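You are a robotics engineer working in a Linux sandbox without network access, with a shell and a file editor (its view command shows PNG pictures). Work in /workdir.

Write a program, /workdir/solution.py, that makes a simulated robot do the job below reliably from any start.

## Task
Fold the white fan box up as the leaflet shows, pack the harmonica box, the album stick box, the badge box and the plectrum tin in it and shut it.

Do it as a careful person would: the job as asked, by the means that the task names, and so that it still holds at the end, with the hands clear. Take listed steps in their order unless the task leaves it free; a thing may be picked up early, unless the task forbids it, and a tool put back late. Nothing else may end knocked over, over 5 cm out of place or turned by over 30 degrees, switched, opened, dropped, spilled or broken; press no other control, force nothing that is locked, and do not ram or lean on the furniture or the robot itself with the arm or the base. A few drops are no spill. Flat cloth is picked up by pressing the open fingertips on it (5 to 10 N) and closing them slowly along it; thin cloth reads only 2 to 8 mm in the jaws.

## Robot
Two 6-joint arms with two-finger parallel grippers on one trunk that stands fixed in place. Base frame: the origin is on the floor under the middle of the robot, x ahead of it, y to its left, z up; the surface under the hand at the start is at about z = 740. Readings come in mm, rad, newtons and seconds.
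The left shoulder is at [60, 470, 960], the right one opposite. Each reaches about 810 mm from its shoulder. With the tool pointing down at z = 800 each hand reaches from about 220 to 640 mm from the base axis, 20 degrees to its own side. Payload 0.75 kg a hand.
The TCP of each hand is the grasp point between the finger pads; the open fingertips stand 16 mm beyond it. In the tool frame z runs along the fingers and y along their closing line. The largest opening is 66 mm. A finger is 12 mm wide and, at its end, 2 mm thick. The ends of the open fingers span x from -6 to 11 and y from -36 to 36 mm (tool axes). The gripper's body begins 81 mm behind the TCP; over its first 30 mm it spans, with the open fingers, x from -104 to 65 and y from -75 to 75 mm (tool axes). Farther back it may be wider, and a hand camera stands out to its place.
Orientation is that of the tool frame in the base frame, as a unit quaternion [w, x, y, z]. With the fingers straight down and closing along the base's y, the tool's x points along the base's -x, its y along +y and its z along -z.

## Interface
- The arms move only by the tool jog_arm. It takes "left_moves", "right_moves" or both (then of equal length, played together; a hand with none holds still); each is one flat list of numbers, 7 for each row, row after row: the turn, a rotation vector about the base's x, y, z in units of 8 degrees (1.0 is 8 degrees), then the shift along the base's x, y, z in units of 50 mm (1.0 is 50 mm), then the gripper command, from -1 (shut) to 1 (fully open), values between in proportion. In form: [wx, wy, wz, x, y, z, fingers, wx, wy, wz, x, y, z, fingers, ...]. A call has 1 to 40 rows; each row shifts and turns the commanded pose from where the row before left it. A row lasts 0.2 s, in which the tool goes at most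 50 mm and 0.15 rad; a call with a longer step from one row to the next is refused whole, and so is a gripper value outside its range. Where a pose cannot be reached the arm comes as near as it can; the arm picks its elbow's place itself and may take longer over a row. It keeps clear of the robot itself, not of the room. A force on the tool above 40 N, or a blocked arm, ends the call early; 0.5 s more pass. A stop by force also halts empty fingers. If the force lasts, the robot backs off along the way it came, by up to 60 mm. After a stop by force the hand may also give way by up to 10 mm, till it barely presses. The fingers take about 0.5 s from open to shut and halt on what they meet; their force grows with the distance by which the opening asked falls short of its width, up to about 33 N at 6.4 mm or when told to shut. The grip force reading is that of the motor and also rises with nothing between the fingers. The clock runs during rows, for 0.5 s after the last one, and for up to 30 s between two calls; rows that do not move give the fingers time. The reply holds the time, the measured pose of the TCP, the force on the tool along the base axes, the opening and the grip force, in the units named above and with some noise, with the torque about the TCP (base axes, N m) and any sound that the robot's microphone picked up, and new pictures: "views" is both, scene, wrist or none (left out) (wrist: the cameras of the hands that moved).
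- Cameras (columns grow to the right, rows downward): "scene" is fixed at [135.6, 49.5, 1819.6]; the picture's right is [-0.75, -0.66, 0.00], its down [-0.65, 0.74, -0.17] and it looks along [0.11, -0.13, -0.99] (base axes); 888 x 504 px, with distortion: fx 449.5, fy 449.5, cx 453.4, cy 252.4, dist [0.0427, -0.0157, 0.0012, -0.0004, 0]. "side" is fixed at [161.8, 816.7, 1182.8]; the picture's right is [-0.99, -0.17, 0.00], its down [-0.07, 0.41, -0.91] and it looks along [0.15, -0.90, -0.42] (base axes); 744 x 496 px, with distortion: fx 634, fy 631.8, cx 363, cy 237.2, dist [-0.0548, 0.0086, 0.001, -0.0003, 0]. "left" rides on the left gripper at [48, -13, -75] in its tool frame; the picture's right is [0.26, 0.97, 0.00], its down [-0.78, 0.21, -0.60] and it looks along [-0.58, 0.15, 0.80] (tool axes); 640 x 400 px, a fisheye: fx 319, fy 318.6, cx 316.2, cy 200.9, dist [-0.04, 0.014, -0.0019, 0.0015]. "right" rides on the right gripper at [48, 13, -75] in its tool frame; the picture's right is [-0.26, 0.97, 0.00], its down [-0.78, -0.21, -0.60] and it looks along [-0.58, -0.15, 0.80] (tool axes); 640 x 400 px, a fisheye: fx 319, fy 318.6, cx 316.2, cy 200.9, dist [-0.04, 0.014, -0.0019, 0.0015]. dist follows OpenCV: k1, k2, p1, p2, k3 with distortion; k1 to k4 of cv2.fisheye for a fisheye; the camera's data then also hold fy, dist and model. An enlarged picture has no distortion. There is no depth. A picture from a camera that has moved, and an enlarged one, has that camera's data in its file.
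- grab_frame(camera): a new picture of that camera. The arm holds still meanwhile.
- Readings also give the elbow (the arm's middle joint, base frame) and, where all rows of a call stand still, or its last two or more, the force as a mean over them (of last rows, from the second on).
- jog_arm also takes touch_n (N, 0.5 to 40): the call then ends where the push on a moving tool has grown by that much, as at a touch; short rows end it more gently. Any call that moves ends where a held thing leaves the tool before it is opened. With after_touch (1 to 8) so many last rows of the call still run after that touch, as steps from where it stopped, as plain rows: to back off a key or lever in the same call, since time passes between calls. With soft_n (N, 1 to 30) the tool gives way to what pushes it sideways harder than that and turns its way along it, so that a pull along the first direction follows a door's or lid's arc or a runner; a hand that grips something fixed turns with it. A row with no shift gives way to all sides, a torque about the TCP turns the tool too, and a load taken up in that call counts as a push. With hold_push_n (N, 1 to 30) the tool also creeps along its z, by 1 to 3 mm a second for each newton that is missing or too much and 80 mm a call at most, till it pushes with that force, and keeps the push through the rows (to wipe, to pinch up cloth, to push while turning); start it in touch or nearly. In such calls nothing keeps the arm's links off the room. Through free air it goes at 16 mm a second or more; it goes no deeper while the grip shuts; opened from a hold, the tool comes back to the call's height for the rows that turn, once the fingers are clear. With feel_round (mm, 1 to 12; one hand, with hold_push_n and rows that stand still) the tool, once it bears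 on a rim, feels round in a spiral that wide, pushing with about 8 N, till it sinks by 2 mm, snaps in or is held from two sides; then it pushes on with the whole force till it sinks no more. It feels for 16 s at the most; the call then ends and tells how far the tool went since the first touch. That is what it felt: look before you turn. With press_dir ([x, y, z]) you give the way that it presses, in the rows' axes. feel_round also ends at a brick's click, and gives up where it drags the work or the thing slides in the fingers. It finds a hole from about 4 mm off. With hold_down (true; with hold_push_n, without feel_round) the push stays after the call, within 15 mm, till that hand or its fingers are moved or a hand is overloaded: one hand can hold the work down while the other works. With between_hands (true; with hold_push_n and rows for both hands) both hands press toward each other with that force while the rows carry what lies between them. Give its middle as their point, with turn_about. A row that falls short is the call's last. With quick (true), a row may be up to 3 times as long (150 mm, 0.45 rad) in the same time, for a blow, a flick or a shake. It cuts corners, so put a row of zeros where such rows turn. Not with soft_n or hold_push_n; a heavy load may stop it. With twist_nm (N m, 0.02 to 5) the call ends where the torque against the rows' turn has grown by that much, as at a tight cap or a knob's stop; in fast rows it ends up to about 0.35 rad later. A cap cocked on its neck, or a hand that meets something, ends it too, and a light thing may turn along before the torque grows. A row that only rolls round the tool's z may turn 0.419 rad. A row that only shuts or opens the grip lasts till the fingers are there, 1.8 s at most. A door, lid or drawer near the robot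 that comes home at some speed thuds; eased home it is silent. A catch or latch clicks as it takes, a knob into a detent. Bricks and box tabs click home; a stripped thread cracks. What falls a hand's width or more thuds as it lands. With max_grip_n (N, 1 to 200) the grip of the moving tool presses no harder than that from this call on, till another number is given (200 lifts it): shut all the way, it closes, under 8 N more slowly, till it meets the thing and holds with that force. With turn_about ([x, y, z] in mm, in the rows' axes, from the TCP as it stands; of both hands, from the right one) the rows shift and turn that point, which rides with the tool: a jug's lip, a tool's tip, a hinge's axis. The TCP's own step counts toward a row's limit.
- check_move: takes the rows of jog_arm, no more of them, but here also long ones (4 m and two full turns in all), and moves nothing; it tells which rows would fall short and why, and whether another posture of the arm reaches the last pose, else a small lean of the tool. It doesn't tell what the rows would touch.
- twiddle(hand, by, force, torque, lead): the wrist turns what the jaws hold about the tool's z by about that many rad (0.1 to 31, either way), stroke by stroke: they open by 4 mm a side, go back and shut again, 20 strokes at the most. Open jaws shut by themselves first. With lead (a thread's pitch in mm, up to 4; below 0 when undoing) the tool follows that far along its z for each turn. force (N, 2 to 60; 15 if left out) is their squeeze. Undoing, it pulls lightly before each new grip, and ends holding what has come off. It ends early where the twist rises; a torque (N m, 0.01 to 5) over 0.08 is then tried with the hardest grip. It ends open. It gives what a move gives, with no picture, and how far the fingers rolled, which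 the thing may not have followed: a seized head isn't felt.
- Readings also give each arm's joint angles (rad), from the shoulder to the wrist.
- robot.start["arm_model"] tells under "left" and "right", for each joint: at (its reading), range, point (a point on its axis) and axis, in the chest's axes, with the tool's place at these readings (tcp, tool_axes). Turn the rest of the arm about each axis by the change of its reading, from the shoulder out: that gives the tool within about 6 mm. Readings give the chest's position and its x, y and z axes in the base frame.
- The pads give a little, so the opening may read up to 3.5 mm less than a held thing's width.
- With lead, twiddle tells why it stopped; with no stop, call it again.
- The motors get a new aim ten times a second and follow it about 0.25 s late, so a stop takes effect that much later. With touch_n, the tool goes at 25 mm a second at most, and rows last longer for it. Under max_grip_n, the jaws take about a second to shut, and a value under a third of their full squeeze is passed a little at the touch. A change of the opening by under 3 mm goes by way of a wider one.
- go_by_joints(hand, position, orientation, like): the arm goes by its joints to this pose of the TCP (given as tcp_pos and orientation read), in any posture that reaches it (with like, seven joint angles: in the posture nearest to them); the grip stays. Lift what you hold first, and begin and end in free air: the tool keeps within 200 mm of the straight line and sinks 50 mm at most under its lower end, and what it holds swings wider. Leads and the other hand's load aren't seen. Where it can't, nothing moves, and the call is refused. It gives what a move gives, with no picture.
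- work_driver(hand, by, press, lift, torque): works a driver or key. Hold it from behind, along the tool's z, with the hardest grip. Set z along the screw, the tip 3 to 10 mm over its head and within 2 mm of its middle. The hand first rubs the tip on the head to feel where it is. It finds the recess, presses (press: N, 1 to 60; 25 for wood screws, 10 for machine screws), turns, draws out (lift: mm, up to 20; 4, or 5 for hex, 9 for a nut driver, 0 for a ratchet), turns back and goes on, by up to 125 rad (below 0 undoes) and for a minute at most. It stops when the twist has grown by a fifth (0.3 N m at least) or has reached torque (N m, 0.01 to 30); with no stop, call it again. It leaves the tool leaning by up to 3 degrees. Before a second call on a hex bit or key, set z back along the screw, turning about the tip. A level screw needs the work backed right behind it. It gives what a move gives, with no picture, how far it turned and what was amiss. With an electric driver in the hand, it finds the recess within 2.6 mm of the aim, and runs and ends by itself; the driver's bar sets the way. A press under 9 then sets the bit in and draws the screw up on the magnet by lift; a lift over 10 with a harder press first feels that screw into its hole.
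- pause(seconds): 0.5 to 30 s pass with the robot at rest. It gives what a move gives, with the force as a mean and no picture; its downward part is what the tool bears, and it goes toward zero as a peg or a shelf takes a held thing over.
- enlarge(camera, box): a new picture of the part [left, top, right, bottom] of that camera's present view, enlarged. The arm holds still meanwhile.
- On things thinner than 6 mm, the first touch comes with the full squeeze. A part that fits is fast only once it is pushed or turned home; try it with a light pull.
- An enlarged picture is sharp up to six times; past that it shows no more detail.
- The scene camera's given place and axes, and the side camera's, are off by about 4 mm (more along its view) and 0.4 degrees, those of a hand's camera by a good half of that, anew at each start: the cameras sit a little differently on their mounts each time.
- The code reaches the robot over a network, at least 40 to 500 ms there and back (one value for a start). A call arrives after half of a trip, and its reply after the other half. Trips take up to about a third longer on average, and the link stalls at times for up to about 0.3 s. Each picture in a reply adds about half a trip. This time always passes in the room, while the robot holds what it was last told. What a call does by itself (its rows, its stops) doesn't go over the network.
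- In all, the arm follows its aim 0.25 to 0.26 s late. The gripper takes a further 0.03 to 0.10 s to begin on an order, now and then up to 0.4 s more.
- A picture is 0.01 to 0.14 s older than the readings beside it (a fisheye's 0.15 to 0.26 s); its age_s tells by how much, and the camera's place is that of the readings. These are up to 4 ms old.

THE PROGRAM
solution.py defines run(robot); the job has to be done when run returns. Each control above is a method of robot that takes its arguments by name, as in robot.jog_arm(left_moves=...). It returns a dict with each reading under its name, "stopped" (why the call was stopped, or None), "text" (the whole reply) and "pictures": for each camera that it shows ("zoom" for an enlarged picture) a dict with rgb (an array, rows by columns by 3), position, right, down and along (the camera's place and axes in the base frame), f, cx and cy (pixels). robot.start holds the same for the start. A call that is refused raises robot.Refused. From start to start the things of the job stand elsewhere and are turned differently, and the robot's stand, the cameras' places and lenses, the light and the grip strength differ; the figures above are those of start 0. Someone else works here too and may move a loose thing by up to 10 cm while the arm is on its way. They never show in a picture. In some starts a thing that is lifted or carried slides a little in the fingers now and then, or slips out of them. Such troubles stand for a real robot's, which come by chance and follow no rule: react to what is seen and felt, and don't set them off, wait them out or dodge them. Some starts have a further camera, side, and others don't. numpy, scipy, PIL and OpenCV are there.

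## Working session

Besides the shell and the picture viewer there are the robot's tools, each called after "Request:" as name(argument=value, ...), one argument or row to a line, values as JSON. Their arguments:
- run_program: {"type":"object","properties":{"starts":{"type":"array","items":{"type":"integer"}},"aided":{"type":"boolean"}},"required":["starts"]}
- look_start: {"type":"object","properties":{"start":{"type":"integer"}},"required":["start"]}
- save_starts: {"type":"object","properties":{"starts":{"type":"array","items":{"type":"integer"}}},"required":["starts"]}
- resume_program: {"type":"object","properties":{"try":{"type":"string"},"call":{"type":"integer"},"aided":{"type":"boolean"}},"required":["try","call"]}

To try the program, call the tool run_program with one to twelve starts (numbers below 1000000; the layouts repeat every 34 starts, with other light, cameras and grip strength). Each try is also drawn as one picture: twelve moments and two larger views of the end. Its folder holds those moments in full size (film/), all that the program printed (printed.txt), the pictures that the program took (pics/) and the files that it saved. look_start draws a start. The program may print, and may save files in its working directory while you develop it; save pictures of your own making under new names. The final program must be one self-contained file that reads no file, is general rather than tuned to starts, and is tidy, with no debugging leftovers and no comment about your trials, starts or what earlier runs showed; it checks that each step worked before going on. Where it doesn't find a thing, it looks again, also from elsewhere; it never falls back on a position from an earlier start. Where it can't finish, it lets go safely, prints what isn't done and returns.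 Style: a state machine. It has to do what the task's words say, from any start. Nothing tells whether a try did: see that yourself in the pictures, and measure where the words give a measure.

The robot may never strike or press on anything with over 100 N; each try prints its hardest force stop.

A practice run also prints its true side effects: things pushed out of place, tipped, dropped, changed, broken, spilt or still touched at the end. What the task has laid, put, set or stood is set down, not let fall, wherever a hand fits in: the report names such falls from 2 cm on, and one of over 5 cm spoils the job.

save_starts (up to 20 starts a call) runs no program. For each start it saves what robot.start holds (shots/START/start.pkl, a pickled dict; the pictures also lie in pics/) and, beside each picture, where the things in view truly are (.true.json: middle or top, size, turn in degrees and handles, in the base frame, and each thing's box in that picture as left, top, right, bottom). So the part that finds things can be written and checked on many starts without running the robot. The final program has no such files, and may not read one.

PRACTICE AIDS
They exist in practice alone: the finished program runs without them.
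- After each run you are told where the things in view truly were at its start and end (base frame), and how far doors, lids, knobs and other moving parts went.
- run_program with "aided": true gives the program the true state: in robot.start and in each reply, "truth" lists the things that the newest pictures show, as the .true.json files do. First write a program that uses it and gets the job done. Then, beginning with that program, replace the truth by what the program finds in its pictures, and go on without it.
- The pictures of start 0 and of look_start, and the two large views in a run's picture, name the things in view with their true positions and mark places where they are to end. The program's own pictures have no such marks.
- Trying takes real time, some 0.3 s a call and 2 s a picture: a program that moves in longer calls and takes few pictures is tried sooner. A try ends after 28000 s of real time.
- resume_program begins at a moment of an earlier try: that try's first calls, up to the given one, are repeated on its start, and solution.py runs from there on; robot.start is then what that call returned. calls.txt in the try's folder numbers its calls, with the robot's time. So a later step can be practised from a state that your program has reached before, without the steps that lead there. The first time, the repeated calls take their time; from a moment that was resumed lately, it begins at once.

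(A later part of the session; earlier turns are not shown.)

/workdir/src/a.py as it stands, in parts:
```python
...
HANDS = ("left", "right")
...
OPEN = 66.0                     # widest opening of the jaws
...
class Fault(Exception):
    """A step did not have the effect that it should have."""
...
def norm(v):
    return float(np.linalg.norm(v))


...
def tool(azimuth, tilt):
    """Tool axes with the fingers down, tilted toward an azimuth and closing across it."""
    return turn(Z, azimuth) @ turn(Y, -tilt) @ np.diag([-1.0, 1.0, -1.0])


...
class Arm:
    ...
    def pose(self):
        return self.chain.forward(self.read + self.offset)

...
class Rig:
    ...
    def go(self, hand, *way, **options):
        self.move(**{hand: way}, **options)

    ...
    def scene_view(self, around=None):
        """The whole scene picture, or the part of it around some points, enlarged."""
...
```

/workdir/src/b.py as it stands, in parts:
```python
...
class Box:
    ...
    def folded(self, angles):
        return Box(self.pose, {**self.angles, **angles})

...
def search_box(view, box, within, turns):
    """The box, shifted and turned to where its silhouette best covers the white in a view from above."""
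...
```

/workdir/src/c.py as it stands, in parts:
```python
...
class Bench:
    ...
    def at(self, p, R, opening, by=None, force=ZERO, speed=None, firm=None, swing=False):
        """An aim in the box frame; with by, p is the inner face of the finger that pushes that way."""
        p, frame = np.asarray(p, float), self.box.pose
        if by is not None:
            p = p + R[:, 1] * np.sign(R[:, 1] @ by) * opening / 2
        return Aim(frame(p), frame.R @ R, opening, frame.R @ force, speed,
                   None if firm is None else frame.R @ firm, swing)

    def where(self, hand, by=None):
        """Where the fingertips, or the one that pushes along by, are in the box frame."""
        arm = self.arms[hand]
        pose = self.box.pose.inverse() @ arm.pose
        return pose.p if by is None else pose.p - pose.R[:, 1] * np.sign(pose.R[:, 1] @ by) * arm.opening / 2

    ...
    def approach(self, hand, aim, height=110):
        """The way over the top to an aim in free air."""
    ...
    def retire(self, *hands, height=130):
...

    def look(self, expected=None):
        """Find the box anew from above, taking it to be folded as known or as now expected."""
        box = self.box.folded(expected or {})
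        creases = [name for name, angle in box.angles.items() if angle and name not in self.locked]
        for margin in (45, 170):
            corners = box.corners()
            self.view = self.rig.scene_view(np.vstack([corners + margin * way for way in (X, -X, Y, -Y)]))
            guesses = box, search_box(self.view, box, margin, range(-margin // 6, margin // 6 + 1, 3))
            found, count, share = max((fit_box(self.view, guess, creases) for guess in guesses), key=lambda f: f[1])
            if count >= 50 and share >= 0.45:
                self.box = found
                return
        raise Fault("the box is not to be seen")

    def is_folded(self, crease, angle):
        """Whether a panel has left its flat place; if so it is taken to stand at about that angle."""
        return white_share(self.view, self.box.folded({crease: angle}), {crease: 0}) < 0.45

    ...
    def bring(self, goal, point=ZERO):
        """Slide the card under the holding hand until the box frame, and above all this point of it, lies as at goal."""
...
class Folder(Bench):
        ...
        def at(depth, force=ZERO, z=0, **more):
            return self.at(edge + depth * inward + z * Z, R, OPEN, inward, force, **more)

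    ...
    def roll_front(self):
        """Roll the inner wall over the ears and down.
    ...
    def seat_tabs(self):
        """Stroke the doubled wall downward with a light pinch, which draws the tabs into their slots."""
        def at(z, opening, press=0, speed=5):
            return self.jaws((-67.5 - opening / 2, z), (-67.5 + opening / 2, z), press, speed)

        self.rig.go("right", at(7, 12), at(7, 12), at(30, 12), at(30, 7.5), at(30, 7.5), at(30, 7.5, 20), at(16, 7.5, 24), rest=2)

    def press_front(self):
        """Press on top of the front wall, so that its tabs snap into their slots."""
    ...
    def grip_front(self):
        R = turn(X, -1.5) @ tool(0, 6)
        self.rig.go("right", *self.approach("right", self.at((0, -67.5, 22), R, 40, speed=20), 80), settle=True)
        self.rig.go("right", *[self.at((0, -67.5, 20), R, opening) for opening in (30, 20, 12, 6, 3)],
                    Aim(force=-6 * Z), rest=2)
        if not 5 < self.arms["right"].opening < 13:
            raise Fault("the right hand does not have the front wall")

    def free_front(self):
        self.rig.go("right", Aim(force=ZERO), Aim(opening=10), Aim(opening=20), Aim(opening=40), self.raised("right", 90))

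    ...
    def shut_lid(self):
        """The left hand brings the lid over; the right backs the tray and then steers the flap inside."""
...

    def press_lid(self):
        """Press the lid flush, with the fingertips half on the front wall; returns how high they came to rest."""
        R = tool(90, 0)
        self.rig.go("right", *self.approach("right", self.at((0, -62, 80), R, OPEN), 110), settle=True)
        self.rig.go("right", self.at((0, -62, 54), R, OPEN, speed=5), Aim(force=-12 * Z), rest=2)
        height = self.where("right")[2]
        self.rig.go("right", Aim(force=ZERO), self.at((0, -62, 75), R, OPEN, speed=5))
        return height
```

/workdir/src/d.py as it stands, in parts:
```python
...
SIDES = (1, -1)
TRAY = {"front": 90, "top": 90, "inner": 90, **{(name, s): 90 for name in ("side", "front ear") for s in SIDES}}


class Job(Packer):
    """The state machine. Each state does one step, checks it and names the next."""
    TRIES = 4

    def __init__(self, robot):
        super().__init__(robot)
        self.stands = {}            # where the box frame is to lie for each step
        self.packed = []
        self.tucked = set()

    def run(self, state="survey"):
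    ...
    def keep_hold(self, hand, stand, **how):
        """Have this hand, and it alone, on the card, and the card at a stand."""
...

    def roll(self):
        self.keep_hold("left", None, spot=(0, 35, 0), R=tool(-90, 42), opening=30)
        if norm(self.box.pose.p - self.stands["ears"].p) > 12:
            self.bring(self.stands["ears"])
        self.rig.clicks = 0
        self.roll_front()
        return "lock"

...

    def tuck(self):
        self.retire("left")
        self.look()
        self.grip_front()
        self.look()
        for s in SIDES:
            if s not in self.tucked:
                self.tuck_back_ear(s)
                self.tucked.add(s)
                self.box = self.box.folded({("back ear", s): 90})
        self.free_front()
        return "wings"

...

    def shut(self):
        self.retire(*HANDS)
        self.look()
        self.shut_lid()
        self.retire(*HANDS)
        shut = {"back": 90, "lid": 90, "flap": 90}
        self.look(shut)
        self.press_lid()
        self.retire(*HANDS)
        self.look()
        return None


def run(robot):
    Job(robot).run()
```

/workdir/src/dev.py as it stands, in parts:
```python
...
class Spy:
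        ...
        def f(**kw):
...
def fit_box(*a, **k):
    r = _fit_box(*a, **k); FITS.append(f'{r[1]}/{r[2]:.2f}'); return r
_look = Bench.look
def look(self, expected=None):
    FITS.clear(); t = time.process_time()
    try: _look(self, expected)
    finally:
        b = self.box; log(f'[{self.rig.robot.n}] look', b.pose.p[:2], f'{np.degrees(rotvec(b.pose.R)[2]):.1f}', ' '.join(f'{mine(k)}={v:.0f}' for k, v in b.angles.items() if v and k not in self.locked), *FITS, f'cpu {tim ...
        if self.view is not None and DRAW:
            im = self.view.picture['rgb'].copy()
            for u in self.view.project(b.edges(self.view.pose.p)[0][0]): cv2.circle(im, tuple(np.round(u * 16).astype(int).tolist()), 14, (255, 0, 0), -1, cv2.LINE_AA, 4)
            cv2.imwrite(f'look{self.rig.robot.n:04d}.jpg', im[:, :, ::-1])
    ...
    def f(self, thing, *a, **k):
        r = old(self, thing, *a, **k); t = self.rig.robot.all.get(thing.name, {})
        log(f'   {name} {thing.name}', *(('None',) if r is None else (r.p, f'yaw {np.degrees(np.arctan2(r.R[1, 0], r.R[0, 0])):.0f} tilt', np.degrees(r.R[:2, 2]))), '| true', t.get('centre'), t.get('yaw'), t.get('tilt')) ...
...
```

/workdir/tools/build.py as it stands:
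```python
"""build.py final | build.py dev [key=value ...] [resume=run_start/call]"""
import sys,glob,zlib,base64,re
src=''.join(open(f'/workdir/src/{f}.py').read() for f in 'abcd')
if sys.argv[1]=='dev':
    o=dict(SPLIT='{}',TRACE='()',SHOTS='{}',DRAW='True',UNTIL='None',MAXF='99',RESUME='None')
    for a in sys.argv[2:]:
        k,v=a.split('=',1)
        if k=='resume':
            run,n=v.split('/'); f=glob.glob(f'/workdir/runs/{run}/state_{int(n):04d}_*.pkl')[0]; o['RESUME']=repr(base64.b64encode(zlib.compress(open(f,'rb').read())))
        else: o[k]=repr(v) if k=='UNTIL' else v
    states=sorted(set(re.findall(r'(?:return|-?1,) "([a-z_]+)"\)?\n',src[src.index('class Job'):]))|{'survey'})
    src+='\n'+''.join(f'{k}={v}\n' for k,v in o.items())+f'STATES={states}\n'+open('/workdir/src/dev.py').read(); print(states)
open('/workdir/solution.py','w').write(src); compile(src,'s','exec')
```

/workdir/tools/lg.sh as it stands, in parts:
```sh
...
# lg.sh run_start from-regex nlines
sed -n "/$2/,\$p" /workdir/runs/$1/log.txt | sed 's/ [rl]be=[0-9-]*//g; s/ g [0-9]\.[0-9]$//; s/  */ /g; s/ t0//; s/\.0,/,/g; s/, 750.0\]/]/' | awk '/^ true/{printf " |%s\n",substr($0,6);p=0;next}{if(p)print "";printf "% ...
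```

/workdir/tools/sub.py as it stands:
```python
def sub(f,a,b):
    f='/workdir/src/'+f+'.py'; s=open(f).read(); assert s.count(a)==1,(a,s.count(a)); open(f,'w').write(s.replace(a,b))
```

```bash
cd /workdir; cat > /tmp/e.py <<'EOF'
exec(open('tools/sub.py').read())
s=open('src/c.py').read()
a=s.index('    def look(self'); b=s.index('    def is_folded')
s=s[:a]+'''    def look(self, *expected):
        """Find the box anew from above, folded as known or in whichever of the expected ways fits best."""
        boxes = [self.box.folded(angles) for angles in expected or [{}]]
        corners = np.vstack([box.corners() for box in boxes])
        for margin in (45, 170):
            self.view, fits = self.rig.scene_view(np.vstack([corners + margin * way for way in (X, -X, Y, -Y)])), []
            for box in boxes:
                creases = [name for name, angle in box.angles.items() if angle and name not in self.locked]
                moved = search_box(self.view, box, margin, range(-margin // 6, margin // 6 + 1, 3))
                fits += [fit_box(self.view, guess, creases) for guess in (box, moved)]
            found, count, share = max(fits, key=lambda f: f[1] * f[2])
            if count >= 50 and share >= 0.45:
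                self.box = found
                return
        raise Fault("the box is not to be seen")

'''+s[b:]
a=s.index('    def press_lid')
s=s[:a]+'''    def press_lid(self):
        """Ease the lid down flush with the walls; returns how high the fingertips came to rest."""
        R = tool(90, 0)
        self.rig.go("right", *self.approach("right", self.at((0, -42, 88), R, OPEN), 120), rest=1, settle=True)
        self.rig.go("right", self.at((0, -42, 54), R, OPEN, force=-Z, speed=4), rest=2)
        height = self.where("right")[2]
        self.rig.go("right", self.at((0, -42, 80), R, OPEN, speed=5))
        return height
'''
s=s.replace("at(30, 7.5, 20), at(16, 7.5, 24), rest=2)","at(30, 7.5, 20), at(18, 7.5, 22), rest=2)")
open('src/c.py','w').write(s)
sub('d','''

class Job(Packer):''','''SPRUNG = {"front": 52, "top": 45, "inner": 25, **{(name, s): angle for name, angle in (("side", 67), ("front ear", 78)) for s in SIDES}}
SHUT = {"back": 87, "lid": 90, "flap": 90}
AJAR = {"back": 48, "lid": 45, "flap": 55}


class Job(Packer):''')
sub('d','''(name, s): 90 for name in ("side", "front ear") for s in SIDES}}

SPRUNG''' if False else '''for s in SIDES}}
SPRUNG''','''for s in SIDES}}
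SPRUNG''')
s=open('src/d.py').read()
a=s.index('    def roll(self)'); b=s.index('    def tuck(self)')
s=s[:a]+'''    def tray_stands(self):
        self.retire(*HANDS)
        self.look(TRAY, SPRUNG)
        return all(self.box.angles[name] > 80 for name in ("front", ("side", 1), ("side", -1)))

    def roll(self):
        if self.box.angles.get("inner") and self.tray_stands():
            return "lock"
        self.keep_hold("left", None, spot=(0, 35, 0), R=tool(-90, 42), opening=30)
        if norm(self.box.pose.p - self.stands["ears"].p) > 12:
            self.bring(self.stands["ears"])
        self.box, self.rig.clicks = self.box.folded(SPRUNG), 0
        self.roll_front()
        if not self.tray_stands():
            raise Fault("the front wall has sprung open again")
        return "lock"

    def lock(self):
        if self.holder is None and not self.tray_stands():
            return "roll"
        self.press_front()
        if self.rig.clicks < 2:
            self.grip_front()
            self.seat_tabs()
            self.free_front()
            self.press_front()
        if self.rig.clicks < 2:
            raise Fault("the tabs have not clicked into their slots")
        self.box, self.locked = self.box.folded(TRAY), set(TRAY)
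        return "tuck"

'''.replace("self.holder is None and not","not")+s[b:]
a=s.index('    def shut(self)'); b=s.index('def run(robot)')
s=s[:a]+'''    def lid_is_down(self):
        self.retire(*HANDS)
        self.look(SHUT, AJAR, {"back": 15, "lid": 1})
        return self.box.angles["back"] > 72 and self.box.angles["lid"] > 68

    def shut(self):
        if not self.lid_is_down():
            self.shut_lid()
            if not self.lid_is_down():
                raise Fault("the lid has sprung open again")
        if self.press_lid() > 58 or not self.lid_is_down():
            raise Fault("the lid does not go down flush")
        return None


'''+s[b:]
open('src/d.py','w').write(s)
sub('dev','def look(self, expected=None):','def look(self, *expected):')
sub('dev','try: _look(self, expected)','try: _look(self, *expected)')
EOF
python3 /tmp/e.py; sed -n '/^SIDES/,/^class Job/p' src/d.py; python3 tools/build.py dev MAXF=4
```

```text
SIDES = (1, -1)
TRAY = {"front": 90, "top": 90, "inner": 90, **{(name, s): 90 for name in ("side", "front ear") for s in SIDES}}
SPRUNG = {"front": 52, "top": 45, "inner": 25, **{(name, s): angle for name, angle in (("side", 67), ("front ear", 78)) for s in SIDES}}
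SHUT = {"back": 87, "lid": 90, "flap": 90}
AJAR = {"back": 48, "lid": 45, "flap": 55}


class Job(Packer):
['back', 'back_ears', 'calibrate', 'clear', 'front', 'front_ears', 'lock', 'pack', 'plan', 'roll', 'shut', 'sides', 'survey', 'tuck', 'wings']
```

Request:
run_program(
  starts=[5,12,19,23,29,31,1,27],
  aided=true,
)

```text
start 5: the program ran to its end; ended at 821 s after 413 calls; force stops 0; side effects: none; picture: runs/061_start5/film.png
truly, at the start (base frame, mm): white fan box middle [362.0, -79.0, 750.0], turned 0.0 degrees; harmonica box middle [460.0, 323.0, 760.0], turned 176.0 degrees; white fan box inside top [362.0, -77.0, 752.0], turned 0.0 degrees; album stick box middle [418.0, -374.0, 758.0], turned -84.0 degrees; badge box middle [479.0, -387.0, 758.0], turned -78.0 degrees; plectrum tin middle [297.0, 362.0, 758.0], turned -168.0 degrees; white fan box wall top middle [362.0, -205.0, 750.0], turned to -0.0 degrees (shut 90.0, open 0.0); white fan box front wall middle [362.0, -176.0, 750.0], turned to -0.0 degrees (shut 90.0, open 0.0); white fan box inner wall middle [362.0, -233.0, 750.0], turned to -0.0 degrees (shut 90.0, open 0.0); white fan box right front ear middle [477.0, -176.0, 750.0], turned to -0.0 degrees (shut 90.0, open 0.0); white fan box right side middle [477.0, -79.0, 750.0], turned to 0.0 degrees (shut 90.0, open 0.0); white fan box left front ear middle [247.0, -176.0, 750.0], turned to -0.0 degrees (shut 90.0, open 0.0); box leaflet middle [633.0, -77.0, 873.0], turned -94.0 degrees; packing project board middle [347.0, -20.0, 744.0], turned -90.0 degrees; white fan box left side middle [247.0, -79.0, 750.0], turned to 0.0 degrees (shut 90.0, open 0.0); white fan box left lid wing middle [258.0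, 114.0, 750.0], turned to 0.0 degrees (shut 90.0, open 0.0)
truly, at the end (base frame, mm): white fan box middle [348.0, -185.0, 750.0], turned -18.0 degrees; harmonica box middle [378.0, -132.0, 768.0], turned -18.0 degrees; white fan box inside top [348.0, -183.0, 752.0], turned -18.0 degrees; album stick box middle [340.0, -202.0, 761.0], turned 73.0 degrees; badge box middle [298.0, -183.0, 761.0], turned -109.0 degrees; plectrum tin middle [389.0, -209.0, 761.0], turned -31.0 degrees; white fan box left front ear middle [269.0, -231.0, 777.0], turned to 89.6 degrees (shut 90.0, open 0.0); white fan box left side middle [262.0, -157.0, 776.0], turned to 88.7 degrees (shut 90.0, open 0.0); white fan box left lid wing middle [296.0, -68.0, 860.0], turned to 87.0 degrees (shut 90.0, open 0.0); white fan box wall top middle [326.0, -250.0, 802.0], turned to 79.0 degrees (shut 90.0, open 0.0); white fan box front wall middle [325.0, -253.0, 776.0], turned to 89.6 degrees (shut 90.0, open 0.0); white fan box inner wall middle [327.0, -246.0, 778.0], turned to 100.1 degrees (shut 90.0, open 0.0); white fan box left back ear middle [305.0, -111.0, 777.0], turned to 113.0 degrees (shut 90.0, open 0.0); white fan box lid flap middle [381.0, -84.0, 935.0], turned to 54.8 degrees (shut 90.0, open 0.0); white fan box lid middle [383.0, -77.0, 855.0], turned to 34.9 degrees (shut 90.0, open 0.0); white fan box back wall middle [375.0, -101.0, 770.0], turned to 48.1 degrees (shut 90.0, open 0.0)
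truly, parts that move: white fan box wall top turns from 90 (shut) to 0 (open) degrees: -0 at the start, -0 to 98.2 on the way, 79 at the end; white fan box front wall turns from 90 (shut) to 0 (open) degrees: -0 at the start, -0 to 100.2 on the way, 89.6 at the end; white fan box inner wall turns from 90 (shut) to 0 (open) degrees: -0 at the start, -0.6 to 109 on the way, 100.1 at the end; white fan box right front ear turns from 90 (shut) to 0 (open) degrees: -0 at the start, -0.3 to 132.4 on the way, 89.6 at the end; white fan box right side turns from 90 (shut) to 0 (open) degrees: 0 at the start, 0 to 91.4 on the way, 88.5 at the end; white fan box left front ear turns from 90 (shut) to 0 (open) degrees: -0 at the start, -0.9 to 132.1 on the way, 89.6 at the end; white fan box left side turns from 90 (shut) to 0 (open) degrees: 0 at the start, 0 to 90 on the way, 88.7 at the end; white fan box left lid wing turns from 90 (shut) to 0 (open) degrees: 0 at the start, 0 to 90.4 on the way, 87 at the end
lock: the tabs have not clicked into their slots
pack: the left hand is not where it was sent
pack: the left hand is not where it was sent
shut: the lid has sprung open again
fault shut the lid has sprung open again

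start 12: the program ran to its end; ended at 690 s after 338 calls; force stops 0; side effects: none; picture: runs/061_start12/film.png
truly, at the start (base frame, mm): white fan box middle [462.0, -129.0, 750.0], turned 0.0 degrees; harmonica box middle [383.0, 337.0, 759.0], turned -62.0 degrees; white fan box inside top [462.0, -127.0, 752.0], turned 0.0 degrees; album stick box middle [449.0, -456.0, 758.0], turned 73.0 degrees; badge box middle [317.0, -341.0, 758.0], turned -20.0 degrees; plectrum tin middle [530.0, 251.0, 758.0], turned -160.0 degrees; white fan box left lid wing middle [358.0, 64.0, 750.0], turned to 0.0 degrees (shut 90.0, open 0.0); white fan box left back ear middle [347.0, -32.0, 750.0], turned to 0.0 degrees (shut 90.0, open 0.0); white fan box left front ear middle [347.0, -226.0, 750.0], turned to -0.0 degrees (shut 90.0, open 0.0); white fan box lid middle [462.0, 60.0, 750.0], turned to 0.0 degrees (shut 90.0, open 0.0); white fan box back wall middle [462.0, -32.0, 750.0], turned to -0.0 degrees (shut 90.0, open 0.0); white fan box left side middle [347.0, -129.0, 750.0], turned to 0.0 degrees (shut 90.0, open 0.0); white fan box lid flap middle [462.0, 148.0, 750.0], turned to 0.0 degrees (shut 90.0, open 0.0); white fan box front wall middle [462.0, -226.0, 750.0], turned to -0.0 degrees (shut 90.0, open 0.0); white fan box wall top middle [462.0, -255.0, 750.0], turned to -0.0 degrees (shut 90.0, open 0.0); white fan box inner wall middle [462.0, -283.0, 750.0], turned to 0.0 degrees (shut 90.0, open 0.0)
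truly, at the end (base frame, mm): white fan box middle [402.0, -107.0, 750.0], turned -2.0 degrees; harmonica box middle [411.0, -62.0, 763.0], turned 179.0 degrees; white fan box inside top [402.0, -105.0, 752.0], turned -2.0 degrees; album stick box middle [398.0, -127.0, 761.0], turned -92.0 degrees; badge box middle [350.0, -118.0, 761.0], turned -2.0 degrees; plectrum tin middle [456.0, -121.0, 761.0], turned 120.0 degrees; white fan box left side middle [313.0, -104.0, 776.0], turned to 89.4 degrees (shut 90.0, open 0.0); white fan box left front ear middle [340.0, -173.0, 776.0], turned to 89.6 degrees (shut 90.0, open 0.0); white fan box left lid wing middle [317.0, -100.0, 782.0], turned to 87.9 degrees (shut 90.0, open 0.0); white fan box wall top middle [400.0, -175.0, 802.0], turned to 86.9 degrees (shut 90.0, open 0.0); white fan box lid flap middle [400.0, -167.0, 781.0], turned to 87.3 degrees (shut 90.0, open 0.0); white fan box front wall middle [400.0, -178.0, 776.0], turned to 89.4 degrees (shut 90.0, open 0.0); white fan box inner wall middle [400.0, -171.0, 777.0], turned to 92.3 degrees (shut 90.0, open 0.0); white fan box left back ear middle [343.0, -36.0, 776.0], turned to 89.4 degrees (shut 90.0, open 0.0); white fan box lid middle [402.0, -100.0, 802.0], turned to 92.4 degrees (shut 90.0, open 0.0); white fan box back wall middle [404.0, -34.0, 776.0], turned to 87.5 degrees (shut 90.0, open 0.0)
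truly, parts that move: white fan box left lid wing turns from 90 (shut) to 0 (open) degrees: 0 at the start, 0 to 89.3 on the way, 87.9 at the end; white fan box left back ear turns from 90 (shut) to 0 (open) degrees: 0 at the start, -1.3 to 172 on the way, 89.4 at the end; white fan box left front ear turns from 90 (shut) to 0 (open) degrees: -0 at the start, -1.3 to 138.7 on the way, 89.6 at the end; white fan box lid turns from 90 (shut) to 0 (open) degrees: 0 at the start, -2.6 to 92.4 on the way, 92.4 at the end; white fan box back wall turns from 90 (shut) to 0 (open) degrees: -0 at the start, -0.2 to 90.5 on the way, 87.5 at the end; white fan box left side turns from 90 (shut) to 0 (open) degrees: 0 at the start, 0 to 90.4 on the way, 89.4 at the end; white fan box lid flap turns from 90 (shut) to 0 (open) degrees: 0 at the start, 0 to 123.2 on the way, 87.3 at the end; white fan box front wall turns from 90 (shut) to 0 (open) degrees: -0 at the start, -0 to 101.8 on the way, 89.4 at the end
pack: stopped in row 10 (left hand): the held thing left the tool; the commanded pose is now the measured one
The box is folded, packed and shut.

start 19: the program ran to its end; ended at 780 s after 337 calls; force stops 0; side effects: none; picture: runs/061_start19/film.png
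truly, at the start (base frame, mm): white fan box middle [412.0, -179.0, 750.0], turned 0.0 degrees; harmonica box middle [439.0, 289.0, 758.0], turned -168.0 degrees; white fan box inside top [412.0, -177.0, 752.0], turned 0.0 degrees; album stick box middle [427.0, -463.0, 758.0], turned -46.0 degrees; badge box middle [292.0, -457.0, 758.0], turned -58.0 degrees; plectrum tin middle [311.0, 231.0, 758.0], turned 96.0 degrees; white fan box left lid wing middle [308.0, 14.0, 750.0], turned to 0.0 degrees (shut 90.0, open 0.0); white fan box lid middle [412.0, 11.0, 750.0], turned to 0.0 degrees (shut 90.0, open 0.0); white fan box lid flap middle [412.0, 98.0, 750.0], turned to 0.0 degrees (shut 90.0, open 0.0); white fan box left back ear middle [298.0, -82.0, 750.0], turned to 0.0 degrees (shut 90.0, open 0.0); white fan box back wall middle [412.0, -81.0, 750.0], turned to -0.0 degrees (shut 90.0, open 0.0); white fan box inner wall middle [412.0, -333.0, 750.0], turned to -0.0 degrees (shut 90.0, open 0.0); packing project board middle [397.0, -120.0, 744.0], turned -90.0 degrees; white fan box wall top middle [412.0, -305.0, 750.0], turned to -0.0 degrees (shut 90.0, open 0.0); white fan box right lid wing middle [516.0, 14.0, 750.0], turned to 0.0 degrees (shut 90.0, open 0.0); white fan box front wall middle [412.0, -276.0, 750.0], turned to -0.0 degrees (shut 90.0, open 0.0)
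truly, at the end (base frame, mm): white fan box middle [401.0, -91.0, 750.0], turned 0.0 degrees; harmonica box middle [384.0, -45.0, 763.0], turned 1.0 degrees; white fan box inside top [401.0, -90.0, 752.0], turned 0.0 degrees; album stick box middle [398.0, -114.0, 761.0], turned 89.0 degrees; badge box middle [350.0, -105.0, 761.0], turned -90.0 degrees; plectrum tin middle [454.0, -110.0, 761.0], turned 173.0 degrees; white fan box left front ear middle [340.0, -159.0, 776.0], turned to 89.6 degrees (shut 90.0, open 0.0); white fan box left side middle [311.0, -91.0, 776.0], turned to 89.3 degrees (shut 90.0, open 0.0); white fan box left lid wing middle [315.0, -87.0, 782.0], turned to 87.9 degrees (shut 90.0, open 0.0); white fan box wall top middle [400.0, -160.0, 802.0], turned to 86.1 degrees (shut 90.0, open 0.0); white fan box front wall middle [400.0, -163.0, 776.0], turned to 89.5 degrees (shut 90.0, open 0.0); white fan box lid flap middle [400.0, -151.0, 779.0], turned to 86.8 degrees (shut 90.0, open 0.0); white fan box inner wall middle [400.0, -156.0, 777.0], turned to 93.1 degrees (shut 90.0, open 0.0); white fan box left back ear middle [340.0, -23.0, 776.0], turned to 89.6 degrees (shut 90.0, open 0.0); white fan box lid middle [401.0, -84.0, 801.0], turned to 92.9 degrees (shut 90.0, open 0.0); packing project board middle [396.0, -120.0, 744.0], turned -90.0 degrees
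truly, parts that move: white fan box left lid wing turns from 90 (shut) to 0 (open) degrees: 0 at the start, 0 to 90.1 on the way, 87.9 at the end; white fan box lid turns from 90 (shut) to 0 (open) degrees: 0 at the start, -0.5 to 92.9 on the way, 92.9 at the end; white fan box lid flap turns from 90 (shut) to 0 (open) degrees: 0 at the start, 0 to 122.9 on the way, 86.8 at the end; white fan box left back ear turns from 90 (shut) to 0 (open) degrees: 0 at the start, -0.9 to 172 on the way, 89.6 at the end; white fan box back wall turns from 90 (shut) to 0 (open) degrees: -0 at the start, -0.2 to 90.6 on the way, 86.6 at the end; white fan box inner wall turns from 90 (shut) to 0 (open) degrees: -0 at the start, -0.3 to 109.4 on the way, 93.1 at the end; white fan box wall top turns from 90 (shut) to 0 (open) degrees: -0 at the start, -0 to 98.2 on the way, 86.1 at the end; white fan box right lid wing turns from 90 (shut) to 0 (open) degrees: 0 at the start, 0 to 87.9 on the way, 87.9 at the end
The box is folded, packed and shut.

start 23: the program ran to its end; ended at 32 s after 36 calls; force stops 0; side effects: none; picture: runs/061_start23/film.png
truly, at the start (base frame, mm): white fan box middle [462.0, -179.0, 750.0], turned 0.0 degrees; harmonica box middle [470.0, 288.0, 758.0], turned -5.0 degrees; white fan box inside top [462.0, -177.0, 752.0], turned 0.0 degrees; album stick box middle [329.0, -416.0, 758.0], turned -64.0 degrees; badge box middle [547.0, -461.0, 758.0], turned 28.0 degrees; plectrum tin middle [308.0, 112.0, 758.0], turned 107.0 degrees; white fan box left front ear middle [347.0, -276.0, 750.0], turned to -0.0 degrees (shut 90.0, open 0.0); white fan box wall top middle [462.0, -305.0, 750.0], turned to 0.0 degrees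 (shut 90.0, open 0.0); white fan box inner wall middle [462.0, -333.0, 750.0], turned to 0.0 degrees (shut 90.0, open 0.0); white fan box front wall middle [462.0, -276.0, 750.0], turned to -0.0 degrees (shut 90.0, open 0.0); white fan box left side middle [347.0, -179.0, 750.0], turned to -0.0 degrees (shut 90.0, open 0.0); white fan box left lid wing middle [358.0, 14.0, 750.0], turned to 0.0 degrees (shut 90.0, open 0.0); white fan box right front ear middle [576.0, -276.0, 750.0], turned to -0.0 degrees (shut 90.0, open 0.0); white fan box left back ear middle [347.0, -82.0, 750.0], turned to 0.0 degrees (shut 90.0, open 0.0); packing project board middle [447.0, -120.0, 744.0], turned -90.0 degrees; white fan box right side middle [577.0, -179.0, 750.0], turned to -0.0 degrees (shut 90.0, open 0.0)
truly, at the end (base frame, mm): white fan box middle [462.0, -179.0, 750.0], turned 0.0 degrees; harmonica box middle [470.0, 288.0, 758.0], turned -5.0 degrees; white fan box inside top [462.0, -177.0, 752.0], turned 0.0 degrees; album stick box middle [329.0, -416.0, 758.0], turned -64.0 degrees; badge box middle [547.0, -461.0, 758.0], turned 28.0 degrees; plectrum tin middle [308.0, 112.0, 758.0], turned 107.0 degrees; white fan box left front ear middle [347.0, -276.0, 750.0], turned to -0.0 degrees (shut 90.0, open 0.0); white fan box left side middle [347.0, -179.0, 750.0], turned to -0.0 degrees (shut 90.0, open 0.0); white fan box left back ear middle [347.0, -82.0, 750.0], turned to 0.0 degrees (shut 90.0, open 0.0); white fan box left lid wing middle [358.0, 14.0, 750.0], turned to 0.0 degrees (shut 90.0, open 0.0)
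truly, parts that move: white fan box left front ear turns from 90 (shut) to 0 (open) degrees: -0 at the start, -0 to -0 on the way, -0 at the end; white fan box wall top turns from 90 (shut) to 0 (open) degrees: 0 at the start, 0 to 0 on the way, 0 at the end; white fan box inner wall turns from 90 (shut) to 0 (open) degrees: 0 at the start, 0 to 0 on the way, 0 at the end; white fan box front wall turns from 90 (shut) to 0 (open) degrees: -0 at the start, -0 to -0 on the way, -0 at the end; white fan box left side turns from 90 (shut) to 0 (open) degrees: -0 at the start, -0 to -0 on the way, -0 at the end; white fan box left lid wing turns from 90 (shut) to 0 (open) degrees: 0 at the start, 0 to 0 on the way, 0 at the end; white fan box right front ear turns from 90 (shut) to 0 (open) degrees: -0 at the start, -0 to -0 on the way, -0 at the end; white fan box left back ear turns from 90 (shut) to 0 (open) degrees: 0 at the start, 0 to 0 on the way, 0 at the end
survey: the box is not to be seen
survey: the box is not to be seen
survey: the box is not to be seen
survey: the box is not to be seen
Not done: stopped at the step 'survey', with 0 of 4 things packed.

start 29: the program ran to its end; ended at 660 s after 339 calls; force stops 0; side effects: none; picture: runs/061_start29/film.png
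truly, at the start (base frame, mm): white fan box middle [369.0, -29.0, 750.0], turned 0.0 degrees; harmonica box middle [414.0, 364.0, 760.0], turned -91.0 degrees; white fan box inside top [369.0, -27.0, 752.0], turned 0.0 degrees; album stick box middle [248.0, -231.0, 758.0], turned -94.0 degrees; badge box middle [270.0, -334.0, 758.0], turned -105.0 degrees; plectrum tin middle [503.0, 360.0, 758.0], turned -153.0 degrees; white fan box inner wall middle [369.0, -183.0, 750.0], turned to -0.0 degrees (shut 90.0, open 0.0); white fan box wall top middle [369.0, -155.0, 750.0], turned to -0.0 degrees (shut 90.0, open 0.0); white fan box front wall middle [369.0, -126.0, 750.0], turned to -0.0 degrees (shut 90.0, open 0.0); white fan box right front ear middle [484.0, -126.0, 750.0], turned to -0.0 degrees (shut 90.0, open 0.0); white fan box left front ear middle [255.0, -126.0, 750.0], turned to -0.0 degrees (shut 90.0, open 0.0); white fan box left lid wing middle [265.0, 163.0, 750.0], turned to 0.0 degrees (shut 90.0, open 0.0); white fan box lid middle [369.0, 160.0, 750.0], turned to 0.0 degrees (shut 90.0, open 0.0); white fan box lid flap middle [369.0, 248.0, 750.0], turned to 0.0 degrees (shut 90.0, open 0.0); white fan box back wall middle [369.0, 68.0, 750.0], turned to -0.0 degrees (shut 90.0, open 0.0); white fan box left back ear middle [254.0, 68.0, 750.0], turned to 0.0 degrees (shut 90.0, open 0.0)
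truly, at the end (base frame, mm): white fan box middle [381.0, -78.0, 751.0], turned 0.0 degrees; harmonica box middle [413.0, 364.0, 760.0], turned -91.0 degrees; white fan box inside top [381.0, -76.0, 752.0], turned 0.0 degrees; album stick box middle [377.0, -337.0, 758.0], turned -180.0 degrees; badge box middle [269.0, -334.0, 758.0], turned -105.0 degrees; plectrum tin middle [502.0, 360.0, 758.0], turned -153.0 degrees; white fan box left lid wing middle [283.0, 114.0, 764.0], turned to 46.2 degrees (shut 90.0, open 0.0); white fan box left front ear middle [321.0, -147.0, 777.0], turned to 89.6 degrees (shut 90.0, open 0.0); white fan box left side middle [291.0, -78.0, 776.0], turned to 88.9 degrees (shut 90.0, open 0.0); white fan box wall top middle [381.0, -147.0, 802.0], turned to 84.2 degrees (shut 90.0, open 0.0); white fan box front wall middle [381.0, -150.0, 776.0], turned to 89.5 degrees (shut 90.0, open 0.0); white fan box inner wall middle [381.0, -143.0, 777.0], turned to 94.9 degrees (shut 90.0, open 0.0); white fan box lid flap middle [380.0, 199.0, 751.0], turned to 0.0 degrees (shut 90.0, open 0.0); white fan box left back ear middle [320.0, -12.0, 777.0], turned to 93.1 degrees (shut 90.0, open 0.0); white fan box lid middle [381.0, 111.0, 750.0], turned to 0.0 degrees (shut 90.0, open 0.0); white fan box right front ear middle [441.0, -146.0, 777.0], turned to 89.6 degrees (shut 90.0, open 0.0)
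truly, parts that move: white fan box inner wall turns from 90 (shut) to 0 (open) degrees: -0 at the start, -0.4 to 109.5 on the way, 94.9 at the end; white fan box wall top turns from 90 (shut) to 0 (open) degrees: -0 at the start, -0 to 98.3 on the way, 84.2 at the end; white fan box front wall turns from 90 (shut) to 0 (open) degrees: -0 at the start, -0 to 98 on the way, 89.5 at the end; white fan box right front ear turns from 90 (shut) to 0 (open) degrees: -0 at the start, -0 to 134.2 on the way, 89.6 at the end; white fan box left front ear turns from 90 (shut) to 0 (open) degrees: -0 at the start, -1.1 to 133.9 on the way, 89.6 at the end; white fan box left lid wing turns from 90 (shut) to 0 (open) degrees: 0 at the start, 0 to 84.1 on the way, 46.2 at the end; white fan box lid turns from 90 (shut) to 0 (open) degrees: 0 at the start, -0.2 to 3 on the way, 0 at the end; white fan box lid flap turns from 90 (shut) to 0 (open) degrees: 0 at the start, 0 to 0 on the way, 0 at the end
wings: the fingertip does not get under the edge
wings: the fingertip does not get under the edge
wings: the fingertip does not get under the edge
wings: the fingertip does not get under the edge
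Not done: stopped at the step 'wings', with 0 of 4 things packed.

start 31: the program ran to its end; ended at 655 s after 320 calls; force stops 0; side effects: none; picture: runs/061_start31/film.png
truly, at the start (base frame, mm): white fan box middle [462.0, -29.0, 750.0], turned 0.0 degrees; harmonica box middle [573.0, 408.0, 760.0], turned -155.0 degrees; white fan box inside top [462.0, -27.0, 752.0], turned 0.0 degrees; album stick box middle [607.0, -239.0, 758.0], turned -10.0 degrees; badge box middle [360.0, -325.0, 758.0], turned 134.0 degrees; plectrum tin middle [370.0, 337.0, 758.0], turned -78.0 degrees; white fan box left front ear middle [347.0, -126.0, 750.0], turned to -0.0 degrees (shut 90.0, open 0.0); white fan box left side middle [347.0, -29.0, 750.0], turned to 0.0 degrees (shut 90.0, open 0.0); white fan box front wall middle [462.0, -126.0, 750.0], turned to -0.0 degrees (shut 90.0, open 0.0); white fan box wall top middle [462.0, -155.0, 750.0], turned to -0.0 degrees (shut 90.0, open 0.0); white fan box left lid wing middle [358.0, 164.0, 750.0], turned to 0.0 degrees (shut 90.0, open 0.0); white fan box inner wall middle [462.0, -183.0, 750.0], turned to -0.0 degrees (shut 90.0, open 0.0); white fan box left back ear middle [348.0, 68.0, 750.0], turned to 0.0 degrees (shut 90.0, open 0.0); white fan box lid middle [462.0, 160.0, 750.0], turned to 0.0 degrees (shut 90.0, open 0.0); packing project board middle [447.0, 30.0, 744.0], turned -90.0 degrees; white fan box lid flap middle [462.0, 248.0, 750.0], turned to 0.0 degrees (shut 90.0, open 0.0)
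truly, at the end (base frame, mm): white fan box middle [404.0, -89.0, 750.0], turned 0.0 degrees; harmonica box middle [407.0, -46.0, 763.0], turned 180.0 degrees; white fan box inside top [404.0, -88.0, 752.0], turned 0.0 degrees; album stick box middle [403.0, -111.0, 761.0], turned 90.0 degrees; badge box middle [355.0, -102.0, 761.0], turned 180.0 degrees; plectrum tin middle [454.0, -107.0, 761.0], turned 123.0 degrees; white fan box left front ear middle [344.0, -158.0, 776.0], turned to 89.6 degrees (shut 90.0, open 0.0); white fan box left side middle [315.0, -89.0, 776.0], turned to 89.1 degrees (shut 90.0, open 0.0); white fan box left lid wing middle [319.0, -86.0, 784.0], turned to 87.8 degrees (shut 90.0, open 0.0); white fan box wall top middle [404.0, -158.0, 802.0], turned to 79.9 degrees (shut 90.0, open 0.0); white fan box lid flap middle [404.0, -150.0, 783.0], turned to 88.2 degrees (shut 90.0, open 0.0); white fan box front wall middle [404.0, -161.0, 776.0], turned to 89.5 degrees (shut 90.0, open 0.0); white fan box inner wall middle [404.0, -154.0, 778.0], turned to 99.2 degrees (shut 90.0, open 0.0); white fan box left back ear middle [344.0, -21.0, 776.0], turned to 89.6 degrees (shut 90.0, open 0.0); white fan box lid middle [404.0, -82.0, 803.0], turned to 91.4 degrees (shut 90.0, open 0.0); white fan box right front ear middle [464.0, -158.0, 776.0], turned to 89.6 degrees (shut 90.0, open 0.0)
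truly, parts that move: white fan box left front ear turns from 90 (shut) to 0 (open) degrees: -0 at the start, -1.1 to 133.5 on the way, 89.6 at the end; white fan box left side turns from 90 (shut) to 0 (open) degrees: 0 at the start, 0 to 90.1 on the way, 89.1 at the end; white fan box front wall turns from 90 (shut) to 0 (open) degrees: -0 at the start, -0 to 99.1 on the way, 89.5 at the end; white fan box wall top turns from 90 (shut) to 0 (open) degrees: -0 at the start, -0 to 98.4 on the way, 79.9 at the end; white fan box left lid wing turns from 90 (shut) to 0 (open) degrees: 0 at the start, 0 to 89.2 on the way, 87.8 at the end; white fan box inner wall turns from 90 (shut) to 0 (open) degrees: -0 at the start, -0.6 to 108.5 on the way, 99.2 at the end; white fan box left back ear turns from 90 (shut) to 0 (open) degrees: 0 at the start, -1.1 to 172 on the way, 89.6 at the end; white fan box lid turns from 90 (shut) to 0 (open) degrees: 0 at the start, -1.8 to 91.4 on the way, 91.4 at the end
The box is folded, packed and shut.

start 1: the program ran to its end; ended at 761 s after 440 calls; force stops 0; side effects: none; picture: runs/061_start1/film.png
truly, at the start (base frame, mm): white fan box middle [462.0, -129.0, 750.0], turned 0.0 degrees; harmonica box middle [525.0, 288.0, 760.0], turned -65.0 degrees; white fan box inside top [462.0, -127.0, 752.0], turned 0.0 degrees; album stick box middle [393.0, -467.0, 758.0], turned 175.0 degrees; badge box middle [477.0, -469.0, 758.0], turned 97.0 degrees; plectrum tin middle [439.0, 218.0, 758.0], turned -100.0 degrees; white fan box left lid wing middle [358.0, 64.0, 750.0], turned to 0.0 degrees (shut 90.0, open 0.0); white fan box left back ear middle [347.0, -32.0, 750.0], turned to 0.0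 degrees (shut 90.0, open 0.0); white fan box left front ear middle [347.0, -226.0, 750.0], turned to -0.0 degrees (shut 90.0, open 0.0); white fan box inner wall middle [462.0, -283.0, 750.0], turned to -0.0 degrees (shut 90.0, open 0.0); white fan box lid middle [462.0, 60.0, 750.0], turned to 0.0 degrees (shut 90.0, open 0.0); white fan box wall top middle [462.0, -255.0, 750.0], turned to -0.0 degrees (shut 90.0, open 0.0); white fan box front wall middle [462.0, -226.0, 750.0], turned to -0.0 degrees (shut 90.0, open 0.0); white fan box lid flap middle [462.0, 148.0, 750.0], turned to 0.0 degrees (shut 90.0, open 0.0); white fan box back wall middle [462.0, -32.0, 750.0], turned to -0.0 degrees (shut 90.0, open 0.0); white fan box left side middle [347.0, -129.0, 750.0], turned to 0.0 degrees (shut 90.0, open 0.0)
truly, at the end (base frame, mm): white fan box middle [406.0, -92.0, 750.0], turned 1.0 degrees; harmonica box middle [409.0, -49.0, 763.0], turned 1.0 degrees; white fan box inside top [406.0, -91.0, 752.0], turned 1.0 degrees; album stick box middle [402.0, -113.0, 761.0], turned -90.0 degrees; badge box middle [355.0, -107.0, 761.0], turned 90.0 degrees; plectrum tin middle [318.0, 289.0, 758.0], turned -37.0 degrees; white fan box left lid wing middle [318.0, 89.0, 802.0], turned to 86.8 degrees (shut 90.0, open 0.0); white fan box left front ear middle [347.0, -161.0, 777.0], turned to 89.6 degrees (shut 90.0, open 0.0); white fan box left side middle [317.0, -93.0, 776.0], turned to 88.9 degrees (shut 90.0, open 0.0); white fan box lid flap middle [403.0, 166.0, 819.0], turned to 46.3 degrees (shut 90.0, open 0.0); white fan box wall top middle [407.0, -161.0, 802.0], turned to 82.9 degrees (shut 90.0, open 0.0); white fan box front wall middle [407.0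, -164.0, 776.0], turned to 89.5 degrees (shut 90.0, open 0.0); white fan box inner wall middle [407.0, -157.0, 777.0], turned to 96.3 degrees (shut 90.0, open 0.0); white fan box left back ear middle [344.0, -26.0, 777.0], turned to 92.0 degrees (shut 90.0, open 0.0); white fan box lid middle [404.0, 93.0, 783.0], turned to -0.4 degrees (shut 90.0, open 0.0); white fan box right front ear middle [467.0, -160.0, 777.0], turned to 89.6 degrees (shut 90.0, open 0.0)
truly, parts that move: white fan box left lid wing turns from 90 (shut) to 0 (open) degrees: 0 at the start, 0 to 90 on the way, 86.8 at the end; white fan box left back ear turns from 90 (shut) to 0 (open) degrees: 0 at the start, -1 to 172 on the way, 92 at the end; white fan box left front ear turns from 90 (shut) to 0 (open) degrees: -0 at the start, -1 to 138.1 on the way, 89.6 at the end; white fan box inner wall turns from 90 (shut) to 0 (open) degrees: -0 at the start, -0.4 to 100.5 on the way, 96.3 at the end; white fan box lid turns from 90 (shut) to 0 (open) degrees: 0 at the start, -1.1 to 10.9 on the way, -0.4 at the end; white fan box wall top turns from 90 (shut) to 0 (open) degrees: -0 at the start, -0 to 98.1 on the way, 82.9 at the end; white fan box front wall turns from 90 (shut) to 0 (open) degrees: -0 at the start, -0 to 101.6 on the way, 89.5 at the end; white fan box lid flap turns from 90 (shut) to 0 (open) degrees: 0 at the start, 0 to 46.3 on the way, 46.3 at the end
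pack: stopped in row 17 (right hand): the held thing left the tool; the commanded pose is now the measured one
pack: the plectrum tin does not stay where it was seen
pack: the plectrum tin does not stay where it was seen
pack: the plectrum tin does not stay where it was seen
fault pack the plectrum tin does not stay where it was seen

start 27: the program ran to its end; ended at 612 s after 331 calls; force stops 0; side effects: none; picture: runs/061_start27/film.png
truly, at the start (base frame, mm): white fan box middle [412.0, -29.0, 750.0], turned 0.0 degrees; harmonica box middle [519.0, 307.0, 760.0], turned 169.0 degrees; white fan box inside top [412.0, -27.0, 752.0], turned 0.0 degrees; album stick box middle [256.0, -239.0, 758.0], turned 57.0 degrees; badge box middle [338.0, -363.0, 758.0], turned -144.0 degrees; plectrum tin middle [379.0, 416.0, 758.0], turned 9.0 degrees; white fan box left front ear middle [297.0, -126.0, 750.0], turned to -0.0 degrees (shut 90.0, open 0.0); white fan box left back ear middle [298.0, 68.0, 750.0], turned to 0.0 degrees (shut 90.0, open 0.0); white fan box left lid wing middle [308.0, 164.0, 750.0], turned to 0.0 degrees (shut 90.0, open 0.0); white fan box left side middle [297.0, -29.0, 750.0], turned to 0.0 degrees (shut 90.0, open 0.0); white fan box front wall middle [412.0, -126.0, 750.0], turned to -0.0 degrees (shut 90.0, open 0.0); white fan box wall top middle [412.0, -155.0, 750.0], turned to -0.0 degrees (shut 90.0, open 0.0); white fan box lid middle [412.0, 161.0, 750.0], turned to 0.0 degrees (shut 90.0, open 0.0); white fan box back wall middle [412.0, 69.0, 750.0], turned to -0.0 degrees (shut 90.0, open 0.0); white fan box inner wall middle [412.0, -183.0, 750.0], turned to -0.0 degrees (shut 90.0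, open 0.0); packing project board middle [397.0, 30.0, 744.0], turned -90.0 degrees
truly, at the end (base frame, mm): white fan box middle [403.0, -78.0, 750.0], turned 2.0 degrees; harmonica box middle [404.0, -35.0, 763.0], turned -177.0 degrees; white fan box inside top [403.0, -76.0, 752.0], turned 2.0 degrees; album stick box middle [399.0, -100.0, 761.0], turned 91.0 degrees; badge box middle [351.0, -94.0, 761.0], turned -178.0 degrees; plectrum tin middle [460.0, -99.0, 761.0], turned -128.0 degrees; white fan box left side middle [314.0, -81.0, 776.0], turned to 89.1 degrees (shut 90.0, open 0.0); white fan box left front ear middle [346.0, -149.0, 776.0], turned to 89.6 degrees (shut 90.0, open 0.0); white fan box left lid wing middle [318.0, -78.0, 783.0], turned to 88.1 degrees (shut 90.0, open 0.0); white fan box wall top middle [406.0, -146.0, 802.0], turned to 80.5 degrees (shut 90.0, open 0.0); white fan box lid flap middle [405.0, -138.0, 783.0], turned to 88.1 degrees (shut 90.0, open 0.0); white fan box front wall middle [406.0, -150.0, 776.0], turned to 89.5 degrees (shut 90.0, open 0.0); white fan box inner wall middle [406.0, -143.0, 777.0], turned to 98.6 degrees (shut 90.0, open 0.0); white fan box left back ear middle [339.0, -12.0, 776.0], turned to 89.6 degrees (shut 90.0, open 0.0); white fan box lid middle [403.0, -71.0, 803.0], turned to 91.5 degrees (shut 90.0, open 0.0); white fan box back wall middle [400.0, -5.0, 776.0], turned to 87.5 degrees (shut 90.0, open 0.0)
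truly, parts that move: white fan box left front ear turns from 90 (shut) to 0 (open) degrees: -0 at the start, -1.1 to 134.3 on the way, 89.6 at the end; white fan box left back ear turns from 90 (shut) to 0 (open) degrees: 0 at the start, -1.1 to 172 on the way, 89.6 at the end; white fan box left lid wing turns from 90 (shut) to 0 (open) degrees: 0 at the start, 0 to 89.4 on the way, 88.1 at the end; white fan box left side turns from 90 (shut) to 0 (open) degrees: 0 at the start, 0 to 90.5 on the way, 89.1 at the end; white fan box front wall turns from 90 (shut) to 0 (open) degrees: -0 at the start, -0 to 98.7 on the way, 89.5 at the end; white fan box wall top turns from 90 (shut) to 0 (open) degrees: -0 at the start, -0 to 98.2 on the way, 80.5 at the end; white fan box lid turns from 90 (shut) to 0 (open) degrees: 0 at the start, -1.2 to 91.5 on the way, 91.5 at the end; white fan box back wall turns from 90 (shut) to 0 (open) degrees: -0 at the start, -0.2 to 90.5 on the way, 87.5 at the end
The box is folded, packed and shut.
```

```bash
cd /workdir; cp solution.py dev/sol_061.py
for s in 5 12 19 29 31 1 27; do echo "## $s"; grep -E '^===|FAULT|STOP|heard|REFUSED' runs/061_start$s/log.txt | sed 's/; the commanded.*//; s/=== //; s/stopped in//; s/the held thing left the tool/LEFT/' | tr '\n' ';' | sed 's/  */ /g' | cut -c1-1100; echo; done; cat runs/061_start23/log.txt | head -8
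```

```text
## 5
survey [0] 0s;calibrate [4] 4s;plan [40] 57s;clear [40] 57s;sides [49] 57s;front_ears [83] 114s;back_ears [92] 138s;front [105] 171s;roll [125] 213s;lock [143] 262s;FAULT the tabs have not clicked into their slots;lock [159] 302s;roll [160] 302s; heard: click, click;lock [183] 363s;tuck [187] 372s;wings [198] 404s;back [242] 478s;pack [261] 536s; STOP None ['left hand out of reach, approached as far as the arm can: row 2 (row 2: joint 6 at its end (1 is at the shoulder); short by 4.0 mm and 0.035 rad)'];FAULT the left hand is not where it was sent;pack [332] 647s;FAULT the left hand is not where it was sent;pack [357] 707s;shut [378] 743s;FAULT the lid has sprung open again;shut [397] 784s;FAULT the lid has sprung open again;

## 12
survey [0] 0s;calibrate [4] 4s;plan [40] 62s;clear [40] 62s;sides [49] 62s;front_ears [87] 135s;back_ears [94] 158s;front [107] 192s;roll [127] 237s; STOP row 13 (left hand): LEFT; heard: click, click;lock [148] 292s;tuck [152] 302s;wings [163] 340s;back [203] 414s;pack [222] 469s; STOP row 10 (left hand): LEFT;FAULT row 10 (left hand): LEFT;pack [240] 500s;shut [315] 634s;

## 19
survey [0] 0s;calibrate [4] 5s;plan [40] 75s;clear [40] 75s;sides [68] 119s;front_ears [108] 205s;back_ears [117] 233s;front [130] 271s;roll [150] 322s; heard: click, click;lock [168] 384s;tuck [172] 396s;wings [183] 433s;back [219] 511s;pack [238] 571s;shut [314] 717s;

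## 29
survey [0] 0s;calibrate [4] 4s;plan [40] 65s;clear [40] 65s;sides [68] 100s;front_ears [98] 158s;back_ears [107] 184s;front [120] 220s;roll [142] 270s; heard: click, click;lock [160] 324s;tuck [164] 335s;wings [175] 374s;FAULT the fingertip does not get under the edge;wings [218] 449s;FAULT the fingertip does not get under the edge;wings [259] 520s;FAULT the fingertip does not get under the edge;wings [298] 588s;FAULT the fingertip does not get under the edge;

## 31
survey [0] 0s;calibrate [4] 4s;plan [40] 62s;clear [40] 62s;sides [49] 62s;front_ears [87] 132s;back_ears [94] 154s;front [107] 190s;roll [127] 234s; STOP row 7 (right hand): LEFT; heard: click, click;lock [148] 289s;tuck [152] 299s;wings [163] 333s;back [203] 407s;pack [222] 462s;shut [297] 598s;

## 1
survey [0] 0s;calibrate [4] 4s;plan [40] 58s;clear [40] 58s;sides [68] 92s;front_ears [112] 167s;back_ears [119] 189s;front [134] 225s;roll [154] 268s; heard: click, click;lock [172] 318s;tuck [176] 327s;wings [187] 365s;back [225] 432s;pack [244] 486s; STOP row 17 (right hand): LEFT; heard: thud;FAULT row 17 (right hand): LEFT;pack [281] 550s;FAULT the plectrum tin does not stay where it was seen;pack [350] 646s;FAULT the plectrum tin does not stay where it was seen;pack [381] 685s;FAULT the plectrum tin does not stay where it was seen;pack [412] 725s;FAULT the plectrum tin does not stay where it was seen;

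## 27
survey [0] 0s;calibrate [4] 4s;plan [40] 56s;clear [40] 56s;sides [68] 84s;front_ears [98] 135s;back_ears [107] 160s;front [120] 193s;roll [140] 235s; STOP row 14 (left hand): LEFT; heard: click, click;lock [160] 286s;tuck [164] 295s;wings [175] 328s;back [215] 394s;pack [234] 447s;shut [308] 560s;

=== survey [0] 0s
[5] look [ 474. -177.] 0.0  165/0.44 165/0.44 156/0.42 156/0.42 cpu 0.4
      true [462.0, -179.0, 750.0] 0.0 t0 
FAULT the box is not to be seen
[6] 7s retire:856 l [-393.9  407.3  210.8] err [ 0.1  0.3 -0.2] F [ 0.6 -1.9  0.7] w 66.0 g 0.2
[8] 9s retire:856 r [-393.5  -54.   210.5] err [ 0.5 -1.  -0.5] F [0.6 1.8 0.8] w 65.9 g 0.1
=== survey [9] 10s
[14] look [ 474. -177.] 0.0  166/0.44 166/0.44 156/0.42 156/0.42 cpu 0.4
```

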